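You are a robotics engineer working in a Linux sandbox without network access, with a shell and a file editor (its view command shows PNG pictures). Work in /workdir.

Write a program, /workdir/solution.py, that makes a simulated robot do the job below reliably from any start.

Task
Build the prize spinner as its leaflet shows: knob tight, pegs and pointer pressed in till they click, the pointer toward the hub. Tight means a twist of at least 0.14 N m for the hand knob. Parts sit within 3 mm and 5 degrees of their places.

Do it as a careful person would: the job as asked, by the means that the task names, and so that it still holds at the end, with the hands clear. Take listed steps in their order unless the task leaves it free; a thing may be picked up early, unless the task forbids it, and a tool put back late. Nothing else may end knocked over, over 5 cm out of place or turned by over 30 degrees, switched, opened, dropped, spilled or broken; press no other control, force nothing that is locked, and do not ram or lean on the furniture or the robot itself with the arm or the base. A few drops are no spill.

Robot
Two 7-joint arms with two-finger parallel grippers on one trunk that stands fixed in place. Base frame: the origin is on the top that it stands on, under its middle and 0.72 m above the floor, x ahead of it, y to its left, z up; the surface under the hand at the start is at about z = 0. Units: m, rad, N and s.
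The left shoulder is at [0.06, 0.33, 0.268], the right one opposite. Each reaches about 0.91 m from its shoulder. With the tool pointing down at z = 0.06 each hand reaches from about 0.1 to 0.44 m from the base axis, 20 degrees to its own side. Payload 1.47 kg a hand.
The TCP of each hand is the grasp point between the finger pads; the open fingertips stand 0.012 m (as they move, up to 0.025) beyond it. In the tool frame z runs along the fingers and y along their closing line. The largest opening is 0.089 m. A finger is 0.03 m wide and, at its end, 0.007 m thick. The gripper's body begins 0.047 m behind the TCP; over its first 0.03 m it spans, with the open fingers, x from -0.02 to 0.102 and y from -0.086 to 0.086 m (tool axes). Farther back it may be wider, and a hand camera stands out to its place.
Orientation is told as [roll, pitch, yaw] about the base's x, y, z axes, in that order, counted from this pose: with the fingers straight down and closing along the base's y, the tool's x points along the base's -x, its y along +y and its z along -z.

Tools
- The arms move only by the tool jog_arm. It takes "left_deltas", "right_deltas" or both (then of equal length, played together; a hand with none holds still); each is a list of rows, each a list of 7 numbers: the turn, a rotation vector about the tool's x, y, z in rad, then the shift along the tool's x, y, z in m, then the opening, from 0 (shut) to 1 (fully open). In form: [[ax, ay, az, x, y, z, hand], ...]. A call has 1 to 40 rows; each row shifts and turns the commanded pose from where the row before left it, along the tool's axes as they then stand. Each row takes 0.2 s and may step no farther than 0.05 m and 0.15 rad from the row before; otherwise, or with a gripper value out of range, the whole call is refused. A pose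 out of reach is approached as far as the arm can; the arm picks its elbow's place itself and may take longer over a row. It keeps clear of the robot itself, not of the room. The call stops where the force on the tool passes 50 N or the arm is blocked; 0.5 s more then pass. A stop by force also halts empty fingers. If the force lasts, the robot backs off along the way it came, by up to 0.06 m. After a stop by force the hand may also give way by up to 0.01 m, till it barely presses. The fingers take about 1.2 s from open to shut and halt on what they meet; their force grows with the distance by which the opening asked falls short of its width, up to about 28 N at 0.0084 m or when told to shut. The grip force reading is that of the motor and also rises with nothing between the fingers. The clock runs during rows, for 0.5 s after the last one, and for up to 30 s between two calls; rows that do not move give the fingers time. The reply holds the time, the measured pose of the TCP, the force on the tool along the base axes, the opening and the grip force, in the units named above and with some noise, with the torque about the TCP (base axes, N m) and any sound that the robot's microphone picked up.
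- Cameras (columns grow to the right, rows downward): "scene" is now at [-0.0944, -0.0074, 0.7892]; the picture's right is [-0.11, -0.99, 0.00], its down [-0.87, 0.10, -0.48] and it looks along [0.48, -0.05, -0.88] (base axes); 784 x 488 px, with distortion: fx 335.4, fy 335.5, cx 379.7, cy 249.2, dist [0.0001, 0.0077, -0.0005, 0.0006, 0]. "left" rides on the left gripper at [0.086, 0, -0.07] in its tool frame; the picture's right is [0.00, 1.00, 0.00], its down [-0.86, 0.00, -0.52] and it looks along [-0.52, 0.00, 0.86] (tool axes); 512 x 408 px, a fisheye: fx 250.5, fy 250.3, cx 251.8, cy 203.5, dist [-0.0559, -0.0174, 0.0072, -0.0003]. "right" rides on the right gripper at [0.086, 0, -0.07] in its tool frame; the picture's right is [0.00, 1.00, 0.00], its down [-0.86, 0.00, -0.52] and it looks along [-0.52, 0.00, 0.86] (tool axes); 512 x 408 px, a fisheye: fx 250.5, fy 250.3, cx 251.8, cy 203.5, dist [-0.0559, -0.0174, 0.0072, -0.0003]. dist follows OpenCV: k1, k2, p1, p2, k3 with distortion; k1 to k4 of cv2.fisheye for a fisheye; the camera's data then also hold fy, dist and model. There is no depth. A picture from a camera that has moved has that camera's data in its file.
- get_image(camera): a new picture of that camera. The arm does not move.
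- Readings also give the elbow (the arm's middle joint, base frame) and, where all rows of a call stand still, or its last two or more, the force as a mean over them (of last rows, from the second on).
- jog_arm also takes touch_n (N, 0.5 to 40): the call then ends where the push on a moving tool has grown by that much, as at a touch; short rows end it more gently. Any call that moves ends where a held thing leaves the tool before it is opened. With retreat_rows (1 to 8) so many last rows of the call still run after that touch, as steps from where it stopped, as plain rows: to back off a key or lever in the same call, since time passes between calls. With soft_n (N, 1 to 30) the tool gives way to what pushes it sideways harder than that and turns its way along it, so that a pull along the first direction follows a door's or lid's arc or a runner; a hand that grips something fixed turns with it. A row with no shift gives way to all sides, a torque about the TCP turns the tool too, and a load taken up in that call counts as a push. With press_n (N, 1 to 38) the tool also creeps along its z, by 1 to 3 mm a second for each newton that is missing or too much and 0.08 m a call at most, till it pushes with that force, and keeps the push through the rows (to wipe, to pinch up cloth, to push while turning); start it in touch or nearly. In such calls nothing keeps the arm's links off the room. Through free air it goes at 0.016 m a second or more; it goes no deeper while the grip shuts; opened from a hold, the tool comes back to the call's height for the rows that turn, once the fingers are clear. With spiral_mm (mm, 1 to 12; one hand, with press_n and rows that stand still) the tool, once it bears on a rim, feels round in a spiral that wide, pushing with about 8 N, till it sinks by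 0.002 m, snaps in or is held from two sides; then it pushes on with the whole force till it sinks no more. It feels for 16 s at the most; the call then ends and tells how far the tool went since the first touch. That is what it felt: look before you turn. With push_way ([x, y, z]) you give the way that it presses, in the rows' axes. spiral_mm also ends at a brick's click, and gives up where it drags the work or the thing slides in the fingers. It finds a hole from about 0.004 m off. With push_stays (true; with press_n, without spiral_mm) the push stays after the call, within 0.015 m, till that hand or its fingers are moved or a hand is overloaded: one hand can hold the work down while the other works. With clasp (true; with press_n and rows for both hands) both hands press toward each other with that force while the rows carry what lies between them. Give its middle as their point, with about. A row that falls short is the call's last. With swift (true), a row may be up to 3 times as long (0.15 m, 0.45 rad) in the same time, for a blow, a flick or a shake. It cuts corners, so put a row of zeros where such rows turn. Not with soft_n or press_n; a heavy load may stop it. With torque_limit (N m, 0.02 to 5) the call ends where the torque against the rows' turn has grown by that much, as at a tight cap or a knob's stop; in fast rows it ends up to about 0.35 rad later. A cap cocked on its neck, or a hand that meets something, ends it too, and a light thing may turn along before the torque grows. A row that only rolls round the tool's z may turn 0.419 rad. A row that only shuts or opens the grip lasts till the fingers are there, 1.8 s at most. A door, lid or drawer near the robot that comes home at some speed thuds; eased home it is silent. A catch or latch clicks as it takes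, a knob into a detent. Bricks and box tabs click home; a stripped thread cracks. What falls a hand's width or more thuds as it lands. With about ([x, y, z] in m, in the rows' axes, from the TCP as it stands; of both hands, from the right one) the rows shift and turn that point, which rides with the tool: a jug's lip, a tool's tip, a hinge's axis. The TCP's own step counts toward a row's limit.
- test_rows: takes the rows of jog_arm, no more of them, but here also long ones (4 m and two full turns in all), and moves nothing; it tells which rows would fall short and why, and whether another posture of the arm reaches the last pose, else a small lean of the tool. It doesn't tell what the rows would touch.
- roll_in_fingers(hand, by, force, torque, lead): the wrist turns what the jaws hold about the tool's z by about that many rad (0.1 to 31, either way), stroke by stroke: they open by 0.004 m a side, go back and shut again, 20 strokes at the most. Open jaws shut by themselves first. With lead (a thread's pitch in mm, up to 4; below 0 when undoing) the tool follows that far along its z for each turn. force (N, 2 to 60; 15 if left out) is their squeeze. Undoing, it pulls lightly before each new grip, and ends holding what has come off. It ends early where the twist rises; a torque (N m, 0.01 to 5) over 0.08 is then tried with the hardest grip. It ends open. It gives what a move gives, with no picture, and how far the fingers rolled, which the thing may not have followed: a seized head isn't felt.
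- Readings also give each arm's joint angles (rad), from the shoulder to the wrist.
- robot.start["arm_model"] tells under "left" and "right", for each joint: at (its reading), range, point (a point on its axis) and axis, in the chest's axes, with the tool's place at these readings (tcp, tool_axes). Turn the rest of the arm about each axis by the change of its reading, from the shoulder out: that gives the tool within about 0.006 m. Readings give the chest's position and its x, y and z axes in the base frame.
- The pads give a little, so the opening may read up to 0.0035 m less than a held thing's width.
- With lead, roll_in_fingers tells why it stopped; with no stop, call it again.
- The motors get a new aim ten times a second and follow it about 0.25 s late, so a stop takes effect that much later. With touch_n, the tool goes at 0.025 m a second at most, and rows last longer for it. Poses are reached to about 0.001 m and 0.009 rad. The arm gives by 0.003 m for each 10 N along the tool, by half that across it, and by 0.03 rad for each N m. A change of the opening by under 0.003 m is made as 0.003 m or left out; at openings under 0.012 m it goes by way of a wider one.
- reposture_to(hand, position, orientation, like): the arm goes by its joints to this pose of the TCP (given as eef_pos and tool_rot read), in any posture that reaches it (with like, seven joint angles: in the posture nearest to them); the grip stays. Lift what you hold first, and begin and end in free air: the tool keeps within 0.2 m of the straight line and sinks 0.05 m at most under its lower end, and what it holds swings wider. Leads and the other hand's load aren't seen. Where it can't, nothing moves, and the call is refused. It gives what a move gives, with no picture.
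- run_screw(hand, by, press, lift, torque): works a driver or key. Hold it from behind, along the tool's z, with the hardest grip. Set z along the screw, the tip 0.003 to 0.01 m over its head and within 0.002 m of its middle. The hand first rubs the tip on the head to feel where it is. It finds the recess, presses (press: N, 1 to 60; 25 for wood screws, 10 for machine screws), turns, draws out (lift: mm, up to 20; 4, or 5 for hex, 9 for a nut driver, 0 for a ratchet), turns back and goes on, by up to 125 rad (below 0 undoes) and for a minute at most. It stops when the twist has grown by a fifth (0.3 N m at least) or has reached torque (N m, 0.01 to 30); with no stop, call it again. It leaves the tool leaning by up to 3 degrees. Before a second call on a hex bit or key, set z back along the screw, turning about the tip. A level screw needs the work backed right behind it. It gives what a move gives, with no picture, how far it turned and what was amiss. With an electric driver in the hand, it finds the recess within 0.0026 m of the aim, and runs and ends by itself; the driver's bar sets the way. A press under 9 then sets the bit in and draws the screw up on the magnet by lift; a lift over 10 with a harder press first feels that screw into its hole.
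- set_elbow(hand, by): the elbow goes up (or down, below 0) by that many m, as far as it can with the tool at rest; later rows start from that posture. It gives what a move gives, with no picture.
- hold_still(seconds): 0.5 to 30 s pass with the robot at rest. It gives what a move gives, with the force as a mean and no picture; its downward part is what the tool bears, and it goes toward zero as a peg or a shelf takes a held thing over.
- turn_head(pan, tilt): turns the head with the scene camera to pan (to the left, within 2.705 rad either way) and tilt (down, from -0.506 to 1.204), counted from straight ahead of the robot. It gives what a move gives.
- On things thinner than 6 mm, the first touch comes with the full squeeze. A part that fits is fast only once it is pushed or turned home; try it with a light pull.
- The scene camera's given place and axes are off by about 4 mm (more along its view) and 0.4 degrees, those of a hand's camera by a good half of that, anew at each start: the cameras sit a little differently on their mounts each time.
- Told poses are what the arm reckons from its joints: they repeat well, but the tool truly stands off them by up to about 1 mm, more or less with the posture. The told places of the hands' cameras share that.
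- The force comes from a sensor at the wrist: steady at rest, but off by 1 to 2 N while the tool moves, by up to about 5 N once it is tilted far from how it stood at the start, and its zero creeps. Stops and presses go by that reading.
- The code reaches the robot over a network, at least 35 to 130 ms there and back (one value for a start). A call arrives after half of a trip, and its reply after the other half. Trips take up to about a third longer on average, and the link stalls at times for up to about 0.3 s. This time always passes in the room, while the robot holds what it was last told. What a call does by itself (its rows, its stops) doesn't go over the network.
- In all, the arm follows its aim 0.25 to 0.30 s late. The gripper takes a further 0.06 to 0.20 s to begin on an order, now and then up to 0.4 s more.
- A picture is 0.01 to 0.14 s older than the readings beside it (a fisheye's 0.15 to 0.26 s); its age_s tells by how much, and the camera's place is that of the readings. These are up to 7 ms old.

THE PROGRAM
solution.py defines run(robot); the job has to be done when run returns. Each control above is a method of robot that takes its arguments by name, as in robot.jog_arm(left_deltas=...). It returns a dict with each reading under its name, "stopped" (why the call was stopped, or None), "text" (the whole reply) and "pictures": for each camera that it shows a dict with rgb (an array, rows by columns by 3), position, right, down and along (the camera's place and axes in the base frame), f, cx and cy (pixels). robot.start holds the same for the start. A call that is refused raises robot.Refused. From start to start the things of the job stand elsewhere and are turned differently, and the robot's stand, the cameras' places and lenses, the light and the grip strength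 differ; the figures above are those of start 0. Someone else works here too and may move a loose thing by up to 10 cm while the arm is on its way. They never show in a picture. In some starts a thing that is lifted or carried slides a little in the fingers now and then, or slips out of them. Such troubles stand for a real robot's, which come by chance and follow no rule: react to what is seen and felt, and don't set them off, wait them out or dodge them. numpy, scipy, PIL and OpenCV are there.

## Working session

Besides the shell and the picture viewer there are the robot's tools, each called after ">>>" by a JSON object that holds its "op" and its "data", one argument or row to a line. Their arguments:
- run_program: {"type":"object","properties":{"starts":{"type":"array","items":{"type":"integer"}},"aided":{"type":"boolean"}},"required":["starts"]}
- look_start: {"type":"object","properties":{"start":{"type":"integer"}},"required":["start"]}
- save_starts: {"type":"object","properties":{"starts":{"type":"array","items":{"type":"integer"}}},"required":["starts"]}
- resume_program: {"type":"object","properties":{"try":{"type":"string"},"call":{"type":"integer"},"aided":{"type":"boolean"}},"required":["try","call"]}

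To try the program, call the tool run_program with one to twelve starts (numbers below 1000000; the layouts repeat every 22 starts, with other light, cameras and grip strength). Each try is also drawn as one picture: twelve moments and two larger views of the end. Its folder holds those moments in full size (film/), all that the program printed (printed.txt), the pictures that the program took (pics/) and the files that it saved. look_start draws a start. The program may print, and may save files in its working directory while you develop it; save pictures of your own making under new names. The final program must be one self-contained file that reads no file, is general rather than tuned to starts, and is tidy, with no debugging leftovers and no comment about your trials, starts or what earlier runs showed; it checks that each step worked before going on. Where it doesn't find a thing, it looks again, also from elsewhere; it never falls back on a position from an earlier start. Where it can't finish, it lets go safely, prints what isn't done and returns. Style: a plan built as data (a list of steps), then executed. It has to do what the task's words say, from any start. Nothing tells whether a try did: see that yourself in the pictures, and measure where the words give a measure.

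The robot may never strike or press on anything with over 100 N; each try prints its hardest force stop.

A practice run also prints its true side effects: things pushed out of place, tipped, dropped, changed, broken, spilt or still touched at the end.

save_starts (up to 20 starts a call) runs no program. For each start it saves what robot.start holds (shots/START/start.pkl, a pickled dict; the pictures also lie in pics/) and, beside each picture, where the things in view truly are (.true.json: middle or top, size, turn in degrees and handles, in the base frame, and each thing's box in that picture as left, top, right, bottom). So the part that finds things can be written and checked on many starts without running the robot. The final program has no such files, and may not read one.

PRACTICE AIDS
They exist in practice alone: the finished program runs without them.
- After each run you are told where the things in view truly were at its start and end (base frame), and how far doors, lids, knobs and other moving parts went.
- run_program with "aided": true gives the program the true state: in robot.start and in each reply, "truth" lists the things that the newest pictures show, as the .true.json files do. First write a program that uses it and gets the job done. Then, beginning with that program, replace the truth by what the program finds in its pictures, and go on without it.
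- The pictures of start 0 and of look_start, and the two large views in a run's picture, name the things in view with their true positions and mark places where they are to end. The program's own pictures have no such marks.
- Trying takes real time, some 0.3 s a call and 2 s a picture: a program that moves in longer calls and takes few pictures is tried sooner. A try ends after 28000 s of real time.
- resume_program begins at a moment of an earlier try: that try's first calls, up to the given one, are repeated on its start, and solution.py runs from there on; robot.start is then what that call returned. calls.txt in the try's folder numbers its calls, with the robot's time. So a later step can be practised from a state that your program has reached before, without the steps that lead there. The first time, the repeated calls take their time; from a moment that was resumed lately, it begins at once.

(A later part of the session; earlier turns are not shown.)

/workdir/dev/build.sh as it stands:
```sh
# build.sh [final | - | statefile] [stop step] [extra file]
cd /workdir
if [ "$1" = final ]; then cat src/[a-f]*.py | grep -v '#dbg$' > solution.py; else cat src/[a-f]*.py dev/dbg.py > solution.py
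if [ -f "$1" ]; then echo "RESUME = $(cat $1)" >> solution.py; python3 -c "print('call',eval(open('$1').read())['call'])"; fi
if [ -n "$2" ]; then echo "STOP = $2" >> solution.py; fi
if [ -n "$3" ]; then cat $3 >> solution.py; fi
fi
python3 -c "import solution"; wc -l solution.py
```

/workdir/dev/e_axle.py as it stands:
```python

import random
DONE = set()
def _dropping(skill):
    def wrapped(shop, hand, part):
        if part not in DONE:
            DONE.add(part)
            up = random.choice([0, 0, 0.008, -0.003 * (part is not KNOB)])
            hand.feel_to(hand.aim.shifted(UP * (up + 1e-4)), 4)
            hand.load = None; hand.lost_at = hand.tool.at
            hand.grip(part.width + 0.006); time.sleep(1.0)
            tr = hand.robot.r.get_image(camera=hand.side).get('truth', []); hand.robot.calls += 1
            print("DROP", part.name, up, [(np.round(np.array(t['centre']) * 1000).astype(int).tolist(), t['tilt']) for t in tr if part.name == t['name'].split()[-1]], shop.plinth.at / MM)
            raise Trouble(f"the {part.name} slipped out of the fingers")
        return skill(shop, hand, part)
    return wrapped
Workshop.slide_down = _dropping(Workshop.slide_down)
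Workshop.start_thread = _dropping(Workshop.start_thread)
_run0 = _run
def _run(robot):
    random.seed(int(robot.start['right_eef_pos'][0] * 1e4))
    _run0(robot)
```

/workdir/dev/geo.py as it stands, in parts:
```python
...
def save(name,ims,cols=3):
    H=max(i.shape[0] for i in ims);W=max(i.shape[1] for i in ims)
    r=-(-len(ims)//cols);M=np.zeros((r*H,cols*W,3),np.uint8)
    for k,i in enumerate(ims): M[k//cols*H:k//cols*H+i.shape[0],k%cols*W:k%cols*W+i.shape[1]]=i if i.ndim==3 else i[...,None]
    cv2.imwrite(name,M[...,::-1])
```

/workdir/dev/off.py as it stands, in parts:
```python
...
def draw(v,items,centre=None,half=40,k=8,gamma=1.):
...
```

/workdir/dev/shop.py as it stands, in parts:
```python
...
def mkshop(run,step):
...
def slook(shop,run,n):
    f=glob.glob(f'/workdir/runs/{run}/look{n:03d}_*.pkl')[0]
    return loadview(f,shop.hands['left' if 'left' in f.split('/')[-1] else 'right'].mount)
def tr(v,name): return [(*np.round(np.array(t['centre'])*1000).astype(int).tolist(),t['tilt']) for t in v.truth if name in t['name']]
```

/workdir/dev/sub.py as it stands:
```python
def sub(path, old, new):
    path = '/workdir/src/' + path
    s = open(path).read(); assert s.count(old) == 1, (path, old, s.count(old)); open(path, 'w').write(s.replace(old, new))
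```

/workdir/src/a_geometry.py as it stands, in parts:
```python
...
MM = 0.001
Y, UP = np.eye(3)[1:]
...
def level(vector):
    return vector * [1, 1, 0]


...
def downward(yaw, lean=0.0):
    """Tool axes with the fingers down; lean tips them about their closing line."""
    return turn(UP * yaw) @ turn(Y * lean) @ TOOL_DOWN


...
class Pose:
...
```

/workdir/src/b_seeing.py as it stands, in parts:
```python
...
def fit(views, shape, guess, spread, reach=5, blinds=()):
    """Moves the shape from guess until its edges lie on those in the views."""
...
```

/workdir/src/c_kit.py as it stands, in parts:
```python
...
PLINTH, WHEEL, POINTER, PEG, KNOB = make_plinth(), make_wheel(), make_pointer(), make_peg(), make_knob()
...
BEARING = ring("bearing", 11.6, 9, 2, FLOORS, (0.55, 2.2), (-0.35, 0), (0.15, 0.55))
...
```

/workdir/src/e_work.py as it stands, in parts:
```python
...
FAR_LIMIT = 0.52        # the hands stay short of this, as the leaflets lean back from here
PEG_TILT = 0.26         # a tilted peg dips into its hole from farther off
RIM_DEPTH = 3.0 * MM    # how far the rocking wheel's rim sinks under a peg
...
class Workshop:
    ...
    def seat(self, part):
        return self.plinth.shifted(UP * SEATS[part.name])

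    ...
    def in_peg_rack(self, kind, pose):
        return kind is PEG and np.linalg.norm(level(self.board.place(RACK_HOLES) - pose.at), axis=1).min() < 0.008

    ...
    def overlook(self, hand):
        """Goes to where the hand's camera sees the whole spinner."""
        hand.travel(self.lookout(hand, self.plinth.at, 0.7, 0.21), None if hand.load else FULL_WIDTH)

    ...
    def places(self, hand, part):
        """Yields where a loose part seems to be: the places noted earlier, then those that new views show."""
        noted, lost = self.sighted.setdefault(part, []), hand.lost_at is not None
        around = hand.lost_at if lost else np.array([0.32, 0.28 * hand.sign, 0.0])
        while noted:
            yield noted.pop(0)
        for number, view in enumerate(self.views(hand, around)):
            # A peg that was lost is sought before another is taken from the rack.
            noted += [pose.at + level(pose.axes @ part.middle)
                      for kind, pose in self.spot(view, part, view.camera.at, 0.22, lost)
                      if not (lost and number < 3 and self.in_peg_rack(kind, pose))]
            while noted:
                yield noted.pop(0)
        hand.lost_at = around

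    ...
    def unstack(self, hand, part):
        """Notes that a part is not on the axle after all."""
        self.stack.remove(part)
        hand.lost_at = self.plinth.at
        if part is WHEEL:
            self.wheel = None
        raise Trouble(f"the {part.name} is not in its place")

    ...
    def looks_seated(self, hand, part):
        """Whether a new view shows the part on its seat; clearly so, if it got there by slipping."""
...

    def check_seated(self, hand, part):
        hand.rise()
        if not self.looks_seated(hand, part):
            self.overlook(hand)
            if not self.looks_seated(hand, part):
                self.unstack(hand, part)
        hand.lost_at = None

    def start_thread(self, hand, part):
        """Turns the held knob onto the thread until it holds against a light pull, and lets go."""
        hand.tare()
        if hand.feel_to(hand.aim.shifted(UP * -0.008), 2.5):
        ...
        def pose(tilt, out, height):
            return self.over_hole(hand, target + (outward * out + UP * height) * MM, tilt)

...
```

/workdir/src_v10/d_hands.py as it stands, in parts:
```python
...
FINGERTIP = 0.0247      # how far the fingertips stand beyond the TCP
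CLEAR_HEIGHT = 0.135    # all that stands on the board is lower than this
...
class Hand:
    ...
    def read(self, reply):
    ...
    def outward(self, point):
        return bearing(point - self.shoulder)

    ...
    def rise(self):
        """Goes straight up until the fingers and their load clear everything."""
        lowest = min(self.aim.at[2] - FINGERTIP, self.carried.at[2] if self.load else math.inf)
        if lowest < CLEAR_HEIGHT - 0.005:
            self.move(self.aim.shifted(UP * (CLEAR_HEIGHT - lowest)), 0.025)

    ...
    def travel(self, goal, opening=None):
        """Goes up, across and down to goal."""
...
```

```bash
cd /workdir && for s in 1 2 3 4; do echo "#### $s"; grep -E "^[A-Za-z=]|seated|rolled \[" runs/070_start$s/printed.txt | cut -c1-170 | uniq -c | sed 's/^ *1 //' | head -44; done
```

```text
#### 1
== set up the left camera (call 0, look 0, t 0)
== find the plinth (call 10, look 5, t 12)
== put the collar on the axle (call 12, look 6, t 16)
DROP collar 0 [([270, -72, 43], 0)] [270.8506 -71.9731  36.0496]
put the collar on the axle: the collar slipped out of the fingers
  seated collar [-0.316   0.1163  0.1311] 0.9354838728904724
== put the bearing on the axle (call 40, look 13, t 53)
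DROP bearing 0 [([270, -72, 55], 0)] [270.8285 -71.9174  36.1026]
put the bearing on the axle: the bearing slipped out of the fingers
  seated bearing [0.081  0.1674 2.9141] 0.6981644034385681
== put the wheel on the axle (call 69, look 20, t 90)
DROP wheel 0 [([270, -72, 72], 0)] [270.9124 -71.8903  35.4888]
put the wheel on the axle: the wheel slipped out of the fingers
  seated wheel [-0.0484  0.0405  0.1747] 0.9158456325531006
== set up the right camera (call 97, look 27, t 129)
== put the washer on the axle (call 106, look 31, t 145)
DROP washer 0 [([271, -72, 88], 0)] [270.3818 -71.6386  37.3036]
put the washer on the axle: the washer slipped out of the fingers
  seated washer [ 0.3111  0.2999 -0.5452] 0.8947368264198303
== screw the knob tight (call 134, look 38, t 183)
DROP knob 0 [([271, -72, 108], 0)] [270.2402 -71.5077  37.3036]
screw the knob tight: the knob slipped out of the fingers
  rolled [ 0.2118 -0.944  92.2964] None [-0.1  0.6 -0.3] 5.8588162974390965
  rolled [-0.0882 -0.944  88.9964] None [ 0.   0.7 -0.2] 5.856082178399262
  rolled [ 0.1118 -0.744  88.8964] the twist at the wrist rose to the torque asked for [-0.2  0.5 -0.1] 1.195980272577894
  seated knob [ 0.0763  0.0614 -0.4383] 0.8780487775802612
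#### 2
== set up the left camera (call 0, look 0, t 0)
== find the plinth (call 10, look 5, t 12)
== put the collar on the axle (call 12, look 6, t 16)
DROP collar 0 [([299, -92, 43], 0)] [298.9362 -92.0205  35.7614]
put the collar on the axle: the collar slipped out of the fingers
  seated collar [-0.109   0.0251  0.1772] 1.0
== put the bearing on the axle (call 56, look 17, t 89)
DROP bearing 0.008 [([299, -92, 55], 0)] [298.9962 -92.2001  35.7889]
put the bearing on the axle: the bearing slipped out of the fingers
  seated bearing [ 0.0145 -0.2752  4.2468] 0.7631579041481018
  seated bearing [ 0.0087 -0.2892  4.2402] 0.7631579041481018
put the bearing on the axle: the bearing is not in its place
put the bearing on the axle: the left hand cannot reach [ 0.299 -0.092  0.103]
put the bearing on the axle: the left hand cannot reach [ 0.296 -0.1    0.115]
put the bearing on the axle: the left hand cannot reach [ 0.299 -0.083  0.16 ]
put the bearing on the axle: no bearing could be found and picked up
put the bearing on the axle: the left hand cannot reach [ 0.299 -0.102  0.115]
  seated bearing [-0.0134 -0.1204 -0.1868] 0.8380036354064941
== put the wheel on the axle (call 526, look 131, t 962)
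DROP wheel 0 [([299, -92, 72], 0)] [298.6666 -92.6488  35.4989]
put the wheel on the axle: the wheel slipped out of the fingers
  seated wheel [-0.0562  0.0061  0.3129] 0.9673469662666321
== set up the right camera (call 555, look 138, t 1000)
== put the washer on the axle (call 564, look 142, t 1016)
DROP washer -0.003 [([299, -93, 88], 0)] [298.426  -92.2045  36.8767]
put the washer on the axle: the washer slipped out of the fingers
  seated washer [ 0.239   0.101  -1.1832] 0.9189189076423645
== screw the knob tight (call 593, look 149, t 1056)
DROP knob 0 [([299, -92, 108], 0)] [298.178  -92.511   36.8767]
screw the knob tight: the knob slipped out of the fingers
  rolled [ 0.1825 -0.4553 93.4233] None [-0.4  0.5  0.4] 5.854532303405307
  rolled [-0.9175 -1.0553 92.1233] None [-0.4 -0.1 -0.4] 5.852460193982621
  rolled [-0.0175 -0.2553 91.0233] the twist at the wrist rose to the torque asked for [-0.1  0.  -0.4] 1.2114929879517082
  seated knob [-0.103   0.0298 -0.424 ] 0.8227179646492004
#### 3
== set up the left camera (call 0, look 0, t 0)
== find the plinth (call 10, look 5, t 12)
== put the collar on the axle (call 12, look 6, t 16)
DROP collar 0 [([274, -72, 43], 0)] [273.7529 -71.6471  36.3534]
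put the collar on the axle: the collar slipped out of the fingers
  seated collar [-0.1921  0.1218  1.4384] 0.8571428656578064
== put the bearing on the axle (call 40, look 13, t 54)
DROP bearing 0 [([274, -71, 55], 0)] [274.0268 -71.7214  36.0999]
put the bearing on the axle: the bearing slipped out of the fingers
  seated bearing [0.1815 0.0694 4.5737] 0.5789473652839661
  seated bearing [0.1675 0.0851 4.2902] 0.6899547576904297
put the bearing on the axle: the bearing is not in its place
put the bearing on the axle: the left hand cannot reach [ 0.27  -0.284  0.18 ]
put the bearing on the axle: no bearing could be found and picked up
put the bearing on the axle: the left hand cannot reach [ 0.27  -0.265  0.18 ]
put the bearing on the axle: the left hand cannot reach [ 0.27  -0.263  0.18 ]
put the bearing on the axle: the left hand cannot reach [ 0.27  -0.291  0.18 ]
put the bearing on the axle: the left hand cannot reach [ 0.27  -0.269  0.18 ]
Not done: put the bearing on the axle; put the wheel on the axle; set up the right camera; put the washer on the axle; screw the knob tight; press in peg 1; turn the whee
#### 4
== set up the left camera (call 0, look 0, t 0)
== find the plinth (call 10, look 5, t 12)
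== put the collar on the axle (call 12, look 6, t 16)
DROP collar 0 [([297, -85, 43], 0)] [296.8025 -85.3732  34.8891]
put the collar on the axle: the collar slipped out of the fingers
  seated collar [-0.1175 -0.1046 -0.0419] 1.0
== put the bearing on the axle (call 41, look 13, t 57)
DROP bearing 0 [([297, -85, 55], 0)] [296.6891 -85.0411  35.2228]
put the bearing on the axle: the bearing slipped out of the fingers
  seated bearing [ 0.1638  0.1359 -0.0179] 0.7105262875556946
== put the wheel on the axle (call 69, look 20, t 96)
DROP wheel 0 [([297, -85, 72], 0)] [296.8326 -84.991   34.6757]
put the wheel on the axle: the wheel slipped out of the fingers
  seated wheel [-0.1273  0.0492  0.5114] 0.967328667640686
== set up the right camera (call 107, look 30, t 151)
== put the washer on the axle (call 116, look 34, t 169)
DROP washer 0 [([297, -85, 88], 0)] [297.3267 -84.3873  37.6233]
put the washer on the axle: the washer slipped out of the fingers
  seated washer [-0.2689  0.2577 -0.2565] 0.8648648858070374
== screw the knob tight (call 144, look 41, t 209)
DROP knob 0 [([297, -85, 108], 0)] [297.1264 -84.2261  37.6233]
screw the knob tight: the knob slipped out of the fingers
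  rolled [ 0.5936 -0.4817 94.8767] None [ 0.2  0.  -0.1] 5.851162509209301
  rolled [ 0.0936 -0.1817 94.2767] None [ 0.   0.2 -0.2] 5.866562152748825
  rolled [ 0.1936  0.1183 93.9767] the twist at the wrist rose to the torque asked for [ 0.2 -0.1 -0.2] 1.1419711622086397
  seated knob [ 0.0535  0.0749 -0.3811] 0.7560975551605225
```

```bash
cd /workdir && cat > dev/t_seat2.py <<'E'
exec(open('/workdir/dev/shop.py').read())
ims=[]
for run,look in (('070_start2',23),('070_start3',19),('070_start1',19)):
    shop=mkshop(run,3)
    v=slook(shop,run,look); print(run,v.tool.at, tr(v,'bearing'))
    bl=[(PLINTH.shape,shop.plinth)]
    s=fit([v],BEARING.shape,shop.seat(BEARING),[0.2*MM,0.2*MM,3*MM,0,0,0],3,bl)
    s2=fit([v],BEARING.shape,shop.seat(BEARING),[0.3*MM,0.3*MM,0,0,0,0],2,bl)
    print((s.pose.at-shop.seat(BEARING).at)/MM,s.support,s2.support)
    c=shop.seat(BEARING).at
    ims.append(np.vstack([draw(v,[],c,30,7),draw(v,[(BEARING.shape,s.pose,bl)],c,30,7)]))
save(np.hstack(ims),'/workdir/v/a.png') if save.__code__.co_varnames[0]!='name' else None
E
grep -n "def save" -A4 dev/geo.py; grep -n -E "T look|seated bearing" runs/070_start2/printed.txt | sed -n 18,28p | cut -c1-120;  grep -n -E "T look|seated bearing" runs/070_start3/printed.txt | sed -n 17,25p | cut -c1-120
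```

```text
43:def save(name,ims,cols=3):
44-    H=max(i.shape[0] for i in ims);W=max(i.shape[1] for i in ims)
45-    r=-(-len(ims)//cols);M=np.zeros((r*H,cols*W,3),np.uint8)
46-    for k,i in enumerate(ims): M[k//cols*H:k//cols*H+i.shape[0],k%cols*W:k%cols*W+i.shape[1]]=i if i.ndim==3 else i[...,None]
47-    cv2.imwrite(name,M[...,::-1])
52:   T look 17 [348.0, 293.0, 200.0] []
54:   T look 18 [270.0, 264.0, 180.0] []
58:   T look 19 [254.0, 239.0, 67.0] [('bearing', 249, 238, 17, 0)]
64:   T look 20 [253.0, 239.0, 40.0] [('bearing', 249, 238, 17, 0)]
67:   T look 21 [302.0, -91.0, 140.0] [('bearing', 298, -92, 116, 0)]
72:   T look 22 [327.0, -103.0, 210.0] []
74:   T look 23 [327.0, -103.0, 210.0] []
76:  seated bearing [ 0.0145 -0.2752  4.2468] 0.7631579041481018
77:   T look 24 [327.0, -103.0, 210.0] []
79:  seated bearing [ 0.0087 -0.2892  4.2402] 0.7631579041481018
81:   T look 25 [326.0, -103.0, 210.0] []
51:   T look 16 [232.0, 259.0, 40.0] [('bearing', 228, 258, 17, 0)]
54:   T look 17 [277.0, -70.0, 140.0] [('bearing', 273, -71, 117, 0)]
59:   T look 18 [302.0, -84.0, 210.0] []
61:   T look 19 [302.0, -84.0, 210.0] []
63:  seated bearing [0.1815 0.0694 4.5737] 0.5789473652839661
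64:   T look 20 [302.0, -83.0, 210.0] []
66:  seated bearing [0.1675 0.0851 4.2902] 0.6899547576904297
68:   T look 21 [302.0, -83.0, 210.0] []
70:   T look 22 [301.0, -86.0, 200.0] []
```

```bash
cd /workdir && sed -i "s#^save(np.hstack.*#save('/workdir/v/a.png',ims)#" dev/t_seat2.py && python3 dev/t_seat2.py
```

```text
070_start2 [ 0.33 -0.1   0.21] [(299, -92, 55, 0)]
[ 0.15 -0.04  3.48] 0.7105262875556946 0.5675675868988037
070_start3 [ 0.3  -0.08  0.21] [(274, -71, 55, 0)]
[0.22 0.04 6.03] 0.5 0.5263158082962036
070_start1 [ 0.3  -0.08  0.21] [(270, -72, 55, 0)]
[-0.04 -0.01  1.4 ] 0.6968715786933899 0.6741622090339661
```

View /workdir/v/a.png

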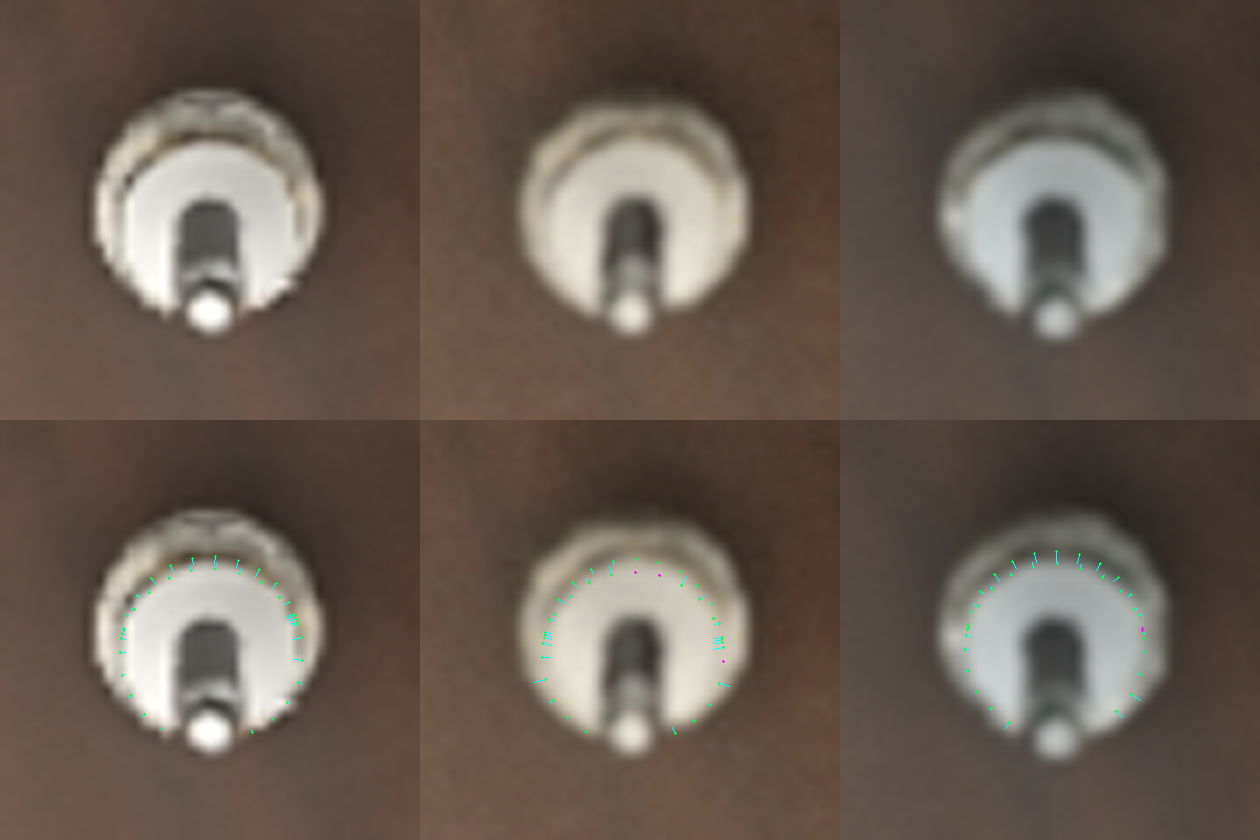

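```bash
cd /workdir && python3 - <<'E'
exec(open('/workdir/dev/sub.py').read())
sub('e_work.py','''    def check_seated(self, hand, part):
        hand.rise()
        if not self.looks_seated(hand, part):
            self.overlook(hand)
            if not self.looks_seated(hand, part):
                self.unstack(hand, part)
        hand.lost_at = None
''','''    def check_seated(self, hand, part):
        """Makes sure that the part is on its seat, looking at it aslant from up to three sides."""
        for twist in (1.35, 0.6, 2.3):
            over = level(self.plinth.at) + UP * (CLEAR_HEIGHT + FINGERTIP)
            hand.rise()
            hand.travel(Pose(over, downward(hand.outward(over) + twist)))
            if self.looks_seated(hand, part):
                hand.lost_at = None
                return
        self.unstack(hand, part)
''')
sub('e_work.py','''                      if not (lost and number < 3 and self.in_peg_rack(kind, pose))]
''','''                      if hand.sign * pose.at[1] > -CROSS_REACH
                      and not (lost and number < 3 and self.in_peg_rack(kind, pose))]
''')
sub('e_work.py','''PEG_TILT = 0.26 ''','''CROSS_REACH = 0.2       # how far a hand reaches over to the other's side
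PEG_TILT = 0.26 ''')
E
sh dev/build.sh - 8 dev/e_axle.py
```

```text
2070 solution.py
```

>>> {"op": "run_program", "data": {
  "starts": [2,3,5,6],
  "aided": true
}}

```text
start 2: the program ran to its end; ended at 406 s after 186 calls; force stops 0; side effects: none; picture: runs/071_start2/film.png
truly, at the start (base frame, m): spinner plinth middle [0.323, -0.092, 0.055], turned -90.0 degrees; axle collar middle [0.249, 0.313, 0.019], turned -90.0 degrees; thrust bearing middle [0.249, 0.238, 0.017], turned -90.0 degrees; thick washer middle [0.388, -0.41, 0.022], turned -90.0 degrees; painted wheel middle [0.422, 0.261, 0.026], turned -90.0 degrees; wheel peg middle [0.243, -0.237, 0.029], turned 0.0 degrees; wheel peg middle [0.243, -0.295, 0.029], turned 0.0 degrees; wheel peg middle [0.243, -0.353, 0.029], turned 0.0 degrees; wheel peg middle [0.243, -0.411, 0.029], turned 0.0 degrees; wheel peg middle [0.303, -0.237, 0.029], turned 0.0 degrees; wheel peg middle [0.303, -0.295, 0.029], turned 0.0 degrees; wheel peg middle [0.303, -0.353, 0.029], turned 0.0 degrees; wheel peg middle [0.303, -0.411, 0.029], turned 0.0 degrees; hand knob middle [0.388, -0.332, 0.023], turned 0.0 degrees; wheel pointer middle [0.387, -0.252, 0.046], turned -90.0 degrees; spinner board middle [0.364, -0.042, 0.013], turned -90.0 degrees
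truly, at the end (base frame, m): spinner plinth middle [0.323, -0.092, 0.055], turned -90.0 degrees; thick washer middle [0.298, -0.092, 0.088], turned -147.0 degrees; painted wheel middle [0.298, -0.092, 0.072], turned -89.0 degrees; wheel peg middle [0.243, -0.237, 0.029], turned 0.0 degrees; wheel peg middle [0.243, -0.295, 0.029], turned 0.0 degrees; wheel peg middle [0.243, -0.353, 0.029], turned 0.0 degrees; wheel peg middle [0.243, -0.411, 0.029], turned 0.0 degrees; wheel peg middle [0.303, -0.237, 0.029], turned 0.0 degrees; wheel peg middle [0.303, -0.295, 0.029], turned 0.0 degrees; wheel peg middle [0.303, -0.353, 0.029], turned 0.0 degrees; wheel peg middle [0.303, -0.411, 0.029], turned 0.0 degrees; hand knob middle [0.298, -0.092, 0.102], turned 96.0 degrees; wheel pointer middle [0.387, -0.252, 0.046], turned -90.0 degrees; spinner board middle [0.364, -0.042, 0.013], turned -90.0 degrees; leaflet middle [0.632, 0.17, 0.133], turned -90.0 degrees; leaflet middle [0.632, -0.27, 0.133], turned -90.0 degrees

start 3: the program ran to its end; ended at 410 s after 185 calls; force stops 0; side effects: none; picture: runs/071_start3/film.png
truly, at the start (base frame, m): spinner plinth middle [0.299, -0.072, 0.055], turned -91.0 degrees; axle collar middle [0.229, 0.334, 0.019], turned -91.0 degrees; thrust bearing middle [0.228, 0.259, 0.017], turned -91.0 degrees; thick washer middle [0.359, -0.391, 0.022], turned -91.0 degrees; painted wheel middle [0.402, 0.28, 0.026], turned -91.0 degrees; wheel peg middle [0.217, -0.216, 0.029], turned -1.0 degrees; wheel peg middle [0.216, -0.274, 0.029], turned -1.0 degrees; wheel peg middle [0.215, -0.332, 0.029], turned -1.0 degrees; wheel peg middle [0.214, -0.39, 0.029], turned -1.0 degrees; wheel peg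 middle [0.277, -0.217, 0.029], turned -1.0 degrees; wheel peg middle [0.276, -0.275, 0.029], turned -1.0 degrees; wheel peg middle [0.275, -0.333, 0.029], turned -1.0 degrees; wheel peg middle [0.274, -0.391, 0.029], turned -1.0 degrees; hand knob middle [0.36, -0.313, 0.023], turned -1.0 degrees; wheel pointer middle [0.36, -0.233, 0.046], turned -91.0 degrees; spinner board middle [0.339, -0.023, 0.013], turned -91.0 degrees
truly, at the end (base frame, m): spinner plinth middle [0.299, -0.072, 0.055], turned -91.0 degrees; thick washer middle [0.274, -0.072, 0.088], turned -142.0 degrees; painted wheel middle [0.274, -0.072, 0.072], turned -91.0 degrees; wheel peg middle [0.217, -0.216, 0.029], turned -1.0 degrees; wheel peg middle [0.216, -0.274, 0.029], turned -1.0 degrees; wheel peg middle [0.215, -0.332, 0.029], turned -1.0 degrees; wheel peg middle [0.214, -0.39, 0.029], turned -1.0 degrees; wheel peg middle [0.277, -0.217, 0.029], turned -1.0 degrees; wheel peg middle [0.276, -0.275, 0.029], turned -1.0 degrees; wheel peg middle [0.275, -0.333, 0.029], turned -1.0 degrees; wheel peg middle [0.274, -0.391, 0.029], turned -1.0 degrees; hand knob middle [0.274, -0.072, 0.102], turned 97.0 degrees; wheel pointer middle [0.36, -0.233, 0.046], turned -91.0 degrees; spinner board middle [0.339, -0.023, 0.013], turned -91.0 degrees; leaflet middle [0.632, 0.22, 0.133], turned -90.0 degrees; leaflet middle [0.632, -0.22, 0.133], turned -90.0 degrees

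start 5: the program ran to its end; ended at 449 s after 207 calls; force stops 0; side effects: none; picture: runs/071_start5/film.png
truly, at the start (base frame, m): spinner plinth middle [0.302, -0.073, 0.055], turned -88.0 degrees; axle collar middle [0.21, 0.328, 0.019], turned -88.0 degrees; thrust bearing middle [0.213, 0.253, 0.017], turned -88.0 degrees; thick washer middle [0.38, -0.388, 0.022], turned -88.0 degrees; painted wheel middle [0.385, 0.283, 0.026], turned -88.0 degrees; wheel peg middle [0.228, -0.222, 0.029], turned 2.0 degrees; wheel peg middle [0.231, -0.28, 0.029], turned 2.0 degrees; wheel peg middle [0.233, -0.338, 0.029], turned 2.0 degrees; wheel peg middle [0.236, -0.396, 0.029], turned 2.0 degrees; wheel peg middle [0.288, -0.219, 0.029], turned 2.0 degrees; wheel peg middle [0.291, -0.277, 0.029], turned 2.0 degrees; wheel peg middle [0.293, -0.335, 0.029], turned 2.0 degrees; wheel peg middle [0.296, -0.393, 0.029], turned 2.0 degrees; hand knob middle [0.377, -0.31, 0.023], turned 2.0 degrees; wheel pointer middle [0.372, -0.231, 0.046], turned -88.0 degrees; spinner board middle [0.34, -0.022, 0.013], turned -88.0 degrees
truly, at the end (base frame, m): spinner plinth middle [0.302, -0.074, 0.055], turned -88.0 degrees; thick washer middle [0.277, -0.074, 0.088], turned -156.0 degrees; painted wheel middle [0.277, -0.075, 0.072], turned -86.0 degrees; wheel peg middle [0.228, -0.222, 0.029], turned 2.0 degrees; wheel peg middle [0.231, -0.28, 0.029], turned 2.0 degrees; wheel peg middle [0.233, -0.338, 0.029], turned 2.0 degrees; wheel peg middle [0.236, -0.396, 0.029], turned 2.0 degrees; wheel peg middle [0.288, -0.219, 0.029], turned 2.0 degrees; wheel peg middle [0.291, -0.277, 0.029], turned 2.0 degrees; wheel peg middle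 [0.293, -0.335, 0.029], turned 2.0 degrees; wheel peg middle [0.296, -0.393, 0.029], turned 2.0 degrees; hand knob middle [0.277, -0.075, 0.102], turned 93.0 degrees; wheel pointer middle [0.372, -0.231, 0.046], turned -88.0 degrees; spinner board middle [0.34, -0.022, 0.013], turned -88.0 degrees; leaflet middle [0.632, 0.22, 0.133], turned -90.0 degrees; leaflet middle [0.632, -0.22, 0.133], turned -90.0 degrees

start 6: the program ran to its end; ended at 415 s after 185 calls; force stops 0; side effects: none; picture: runs/071_start6/film.png
truly, at the start (base frame, m): spinner plinth middle [0.318, -0.094, 0.055], turned -90.0 degrees; axle collar middle [0.24, 0.31, 0.019], turned -90.0 degrees; thrust bearing middle [0.241, 0.235, 0.017], turned -90.0 degrees; thick washer middle [0.384, -0.412, 0.022], turned -90.0 degrees; painted wheel middle [0.414, 0.259, 0.026], turned -90.0 degrees; wheel peg middle [0.238, -0.24, 0.029], turned 0.0 degrees; wheel peg middle [0.239, -0.298, 0.029], turned 0.0 degrees; wheel peg middle [0.239, -0.356, 0.029], turned 0.0 degrees; wheel peg middle [0.239, -0.414, 0.029], turned 0.0 degrees; wheel peg middle [0.298, -0.24, 0.029], turned 0.0 degrees; wheel peg middle [0.299, -0.298, 0.029], turned 0.0 degrees; wheel peg middle [0.299, -0.356, 0.029], turned 0.0 degrees; wheel peg middle [0.299, -0.414, 0.029], turned 0.0 degrees; hand knob middle [0.384, -0.334, 0.023], turned 0.0 degrees; wheel pointer middle [0.382, -0.254, 0.046], turned -90.0 degrees; spinner board middle [0.357, -0.044, 0.013], turned -90.0 degrees
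truly, at the end (base frame, m): spinner plinth middle [0.318, -0.095, 0.055], turned -90.0 degrees; thick washer middle [0.292, -0.095, 0.088], turned -150.0 degrees; painted wheel middle [0.292, -0.094, 0.072], turned -89.0 degrees; wheel peg middle [0.238, -0.24, 0.029], turned 0.0 degrees; wheel peg middle [0.239, -0.298, 0.029], turned 0.0 degrees; wheel peg middle [0.239, -0.356, 0.029], turned 0.0 degrees; wheel peg middle [0.239, -0.414, 0.029], turned 0.0 degrees; wheel peg middle [0.298, -0.24, 0.029], turned 0.0 degrees; wheel peg middle [0.299, -0.298, 0.029], turned 0.0 degrees; wheel peg middle [0.299, -0.356, 0.029], turned 0.0 degrees; wheel peg middle [0.299, -0.414, 0.029], turned 0.0 degrees; hand knob middle [0.293, -0.095, 0.102], turned 102.0 degrees; wheel pointer middle [0.382, -0.254, 0.046], turned -90.0 degrees; spinner board middle [0.357, -0.044, 0.013], turned -90.0 degrees; leaflet middle [0.632, 0.17, 0.133], turned -90.0 degrees; leaflet middle [0.632, -0.27, 0.133], turned -90.0 degrees
```

```bash
cd /workdir && for s in 2 3 5 6; do echo "#### $s"; grep -E "^[A-Za-z]|seated" runs/071_start$s/printed.txt | grep -v -E "slipped out|^DROP" | cut -c1-120; done; grep -h -E "twist" runs/069_start*/printed.txt | grep "^  twist" | awk '{printf "%s ", $2}'; echo; sh dev/build.sh final; python3 dev/lint.py; cp -r src src_v11
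```

```text
#### 2
  seated collar [0.0662 0.0642 1.2566] 0.8809523582458496
  seated bearing [ 0.0581 -0.1374  0.8048] 0.7894737124443054
  seated wheel [-0.1505 -0.0448  0.479 ] 0.9707504510879517
  seated washer [-0.0092 -0.1128 -0.9255] 0.914146900177002
  seated knob [-0.3121 -0.0323 -0.482 ] 0.8048780560493469
#### 3
  seated collar [-0.1539 -0.1088  0.0359] 0.96875
  seated bearing [-0.0997  0.1618 -0.3821] 0.8421052694320679
  seated wheel [-0.3618 -0.064   0.83  ] 0.9258958697319031
  seated washer [ 0.2734  0.0965 -0.656 ] 0.8518966436386108
  seated knob [-0.0139  0.2198 -0.1156] 0.8209799528121948
#### 5
put the collar on the axle: the left hand cannot reach [0.209 0.329 0.084]
  seated collar [-0.0437 -0.0032  0.4593] 0.9677419066429138
  seated bearing [-0.076   0.0894 -0.818 ] 0.7550500631332397
  seated wheel [-0.1813 -0.0571  0.626 ] 0.9733921885490417
  seated washer [ 0.3578  0.1619 -1.0045] 0.9189189076423645
  seated knob [ 0.0638  0.1209 -0.4668] 0.779356062412262
#### 6
  seated collar [-0.2029  0.0256  0.5856] 0.9375
  seated bearing [-0.1116  0.0563 -0.0511] 0.8421052694320679
  seated wheel [-0.2359 -0.0492  0.5073] 0.9407138228416443
  seated washer [ 0.0207 -0.0722 -1.0376] 0.9210526347160339
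  seated knob [ 0.0138  0.0196 -0.7427] 0.8292682766914368
0.19 0.18 0.25 0.2 0.17 0.23 0.22 0.19 0.2 0.21 0.18 0.23 0.16999999999999998 0.24 0.15000000000000002 0.21000000000000002 0.18 0.22 
1941 solution.py
once: ['run', '__matmul__']
undefined set()
['print(f"{name}: {trouble}")', 'print("Not done: " + "; ".join(left.name for left in PLAN[number:]))', 'print("The spinner is built.")']
```

```bash
cd /workdir && awk '/== put the collar/,/== put the bearing/' runs/071_start5/printed.txt | grep -v "T look" | cut -c1-250 | head -24; grep -l "cannot reach" runs/06[239]_start*/printed.txt | head -20; grep -h "cannot reach" runs/06[239]_start*/printed.txt
```

```text
== put the collar on the axle (call 12, look 6, t 16)
    found collar [(210.3, 328.2, 12.0, 0.93)]
    found collar [(210.4, 328.2, 12.0, 0.89)]
    found collar [(210.4, 328.2, 12.0, 0.89)]
   grasp: 24 free 0
    found toppled collar [(206.8, 332.1, 19.1, 0.89, 32)]
    found collar [(210.4, 328.2, 12.0, 0.89)]
   grasp: 6 free 0
   resync left [ 1.5906 -0.5981  1.5487] [ 0.0022  0.002  -0.0016]
   ~ 27 jog_arm ['left hand out of reach, approached as far as the arm can: row 1 (row 1: joint 2, 4 at its end (1 is at the shoulder); short by 0.004 m and 0.0 rad)']
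   resync left [ 1.5906 -0.5981  1.5487] [ 0.0022  0.002  -0.0016]
   resync left [1.7906 0.6019 0.5487] [ 0.0022  0.002  -0.0016]
put the collar on the axle: the left hand cannot reach [0.209 0.329 0.084]
   resync left [-2.2 -0.2 -0.7] [ 0.0014 -0.0015 -0.    ]
   follow [277.1963 -74.6964  35.2221] yaw 2.34 tilt 0.04 sup 0.97 184
    found collar [(221.4, 300.4, 12.0, 0.91)]
    found collar [(221.2, 300.3, 12.0, 0.88)]
    found collar [(221.2, 300.3, 12.0, 0.88)]
    found bearing [(213.1, 253.5, 12.0, 0.92)]
   grasp: 19 free 1
    found collar [(220.9, 300.0, 12.0, 0.96)]
   foot [221.0371 300.1607  11.9662]
    found collar [(220.9, 300.0, 12.0, 0.96)]
   grasp: 19 free 1
runs/062_start208/printed.txt
runs/062_start209/printed.txt
press in peg 2: the right hand cannot reach [ 0.366 -0.255  0.084]
press in peg 8: the right hand cannot reach [ 0.381 -0.252  0.083]
look again: the right hand cannot reach [ 0.383 -0.249  0.16 ]
```

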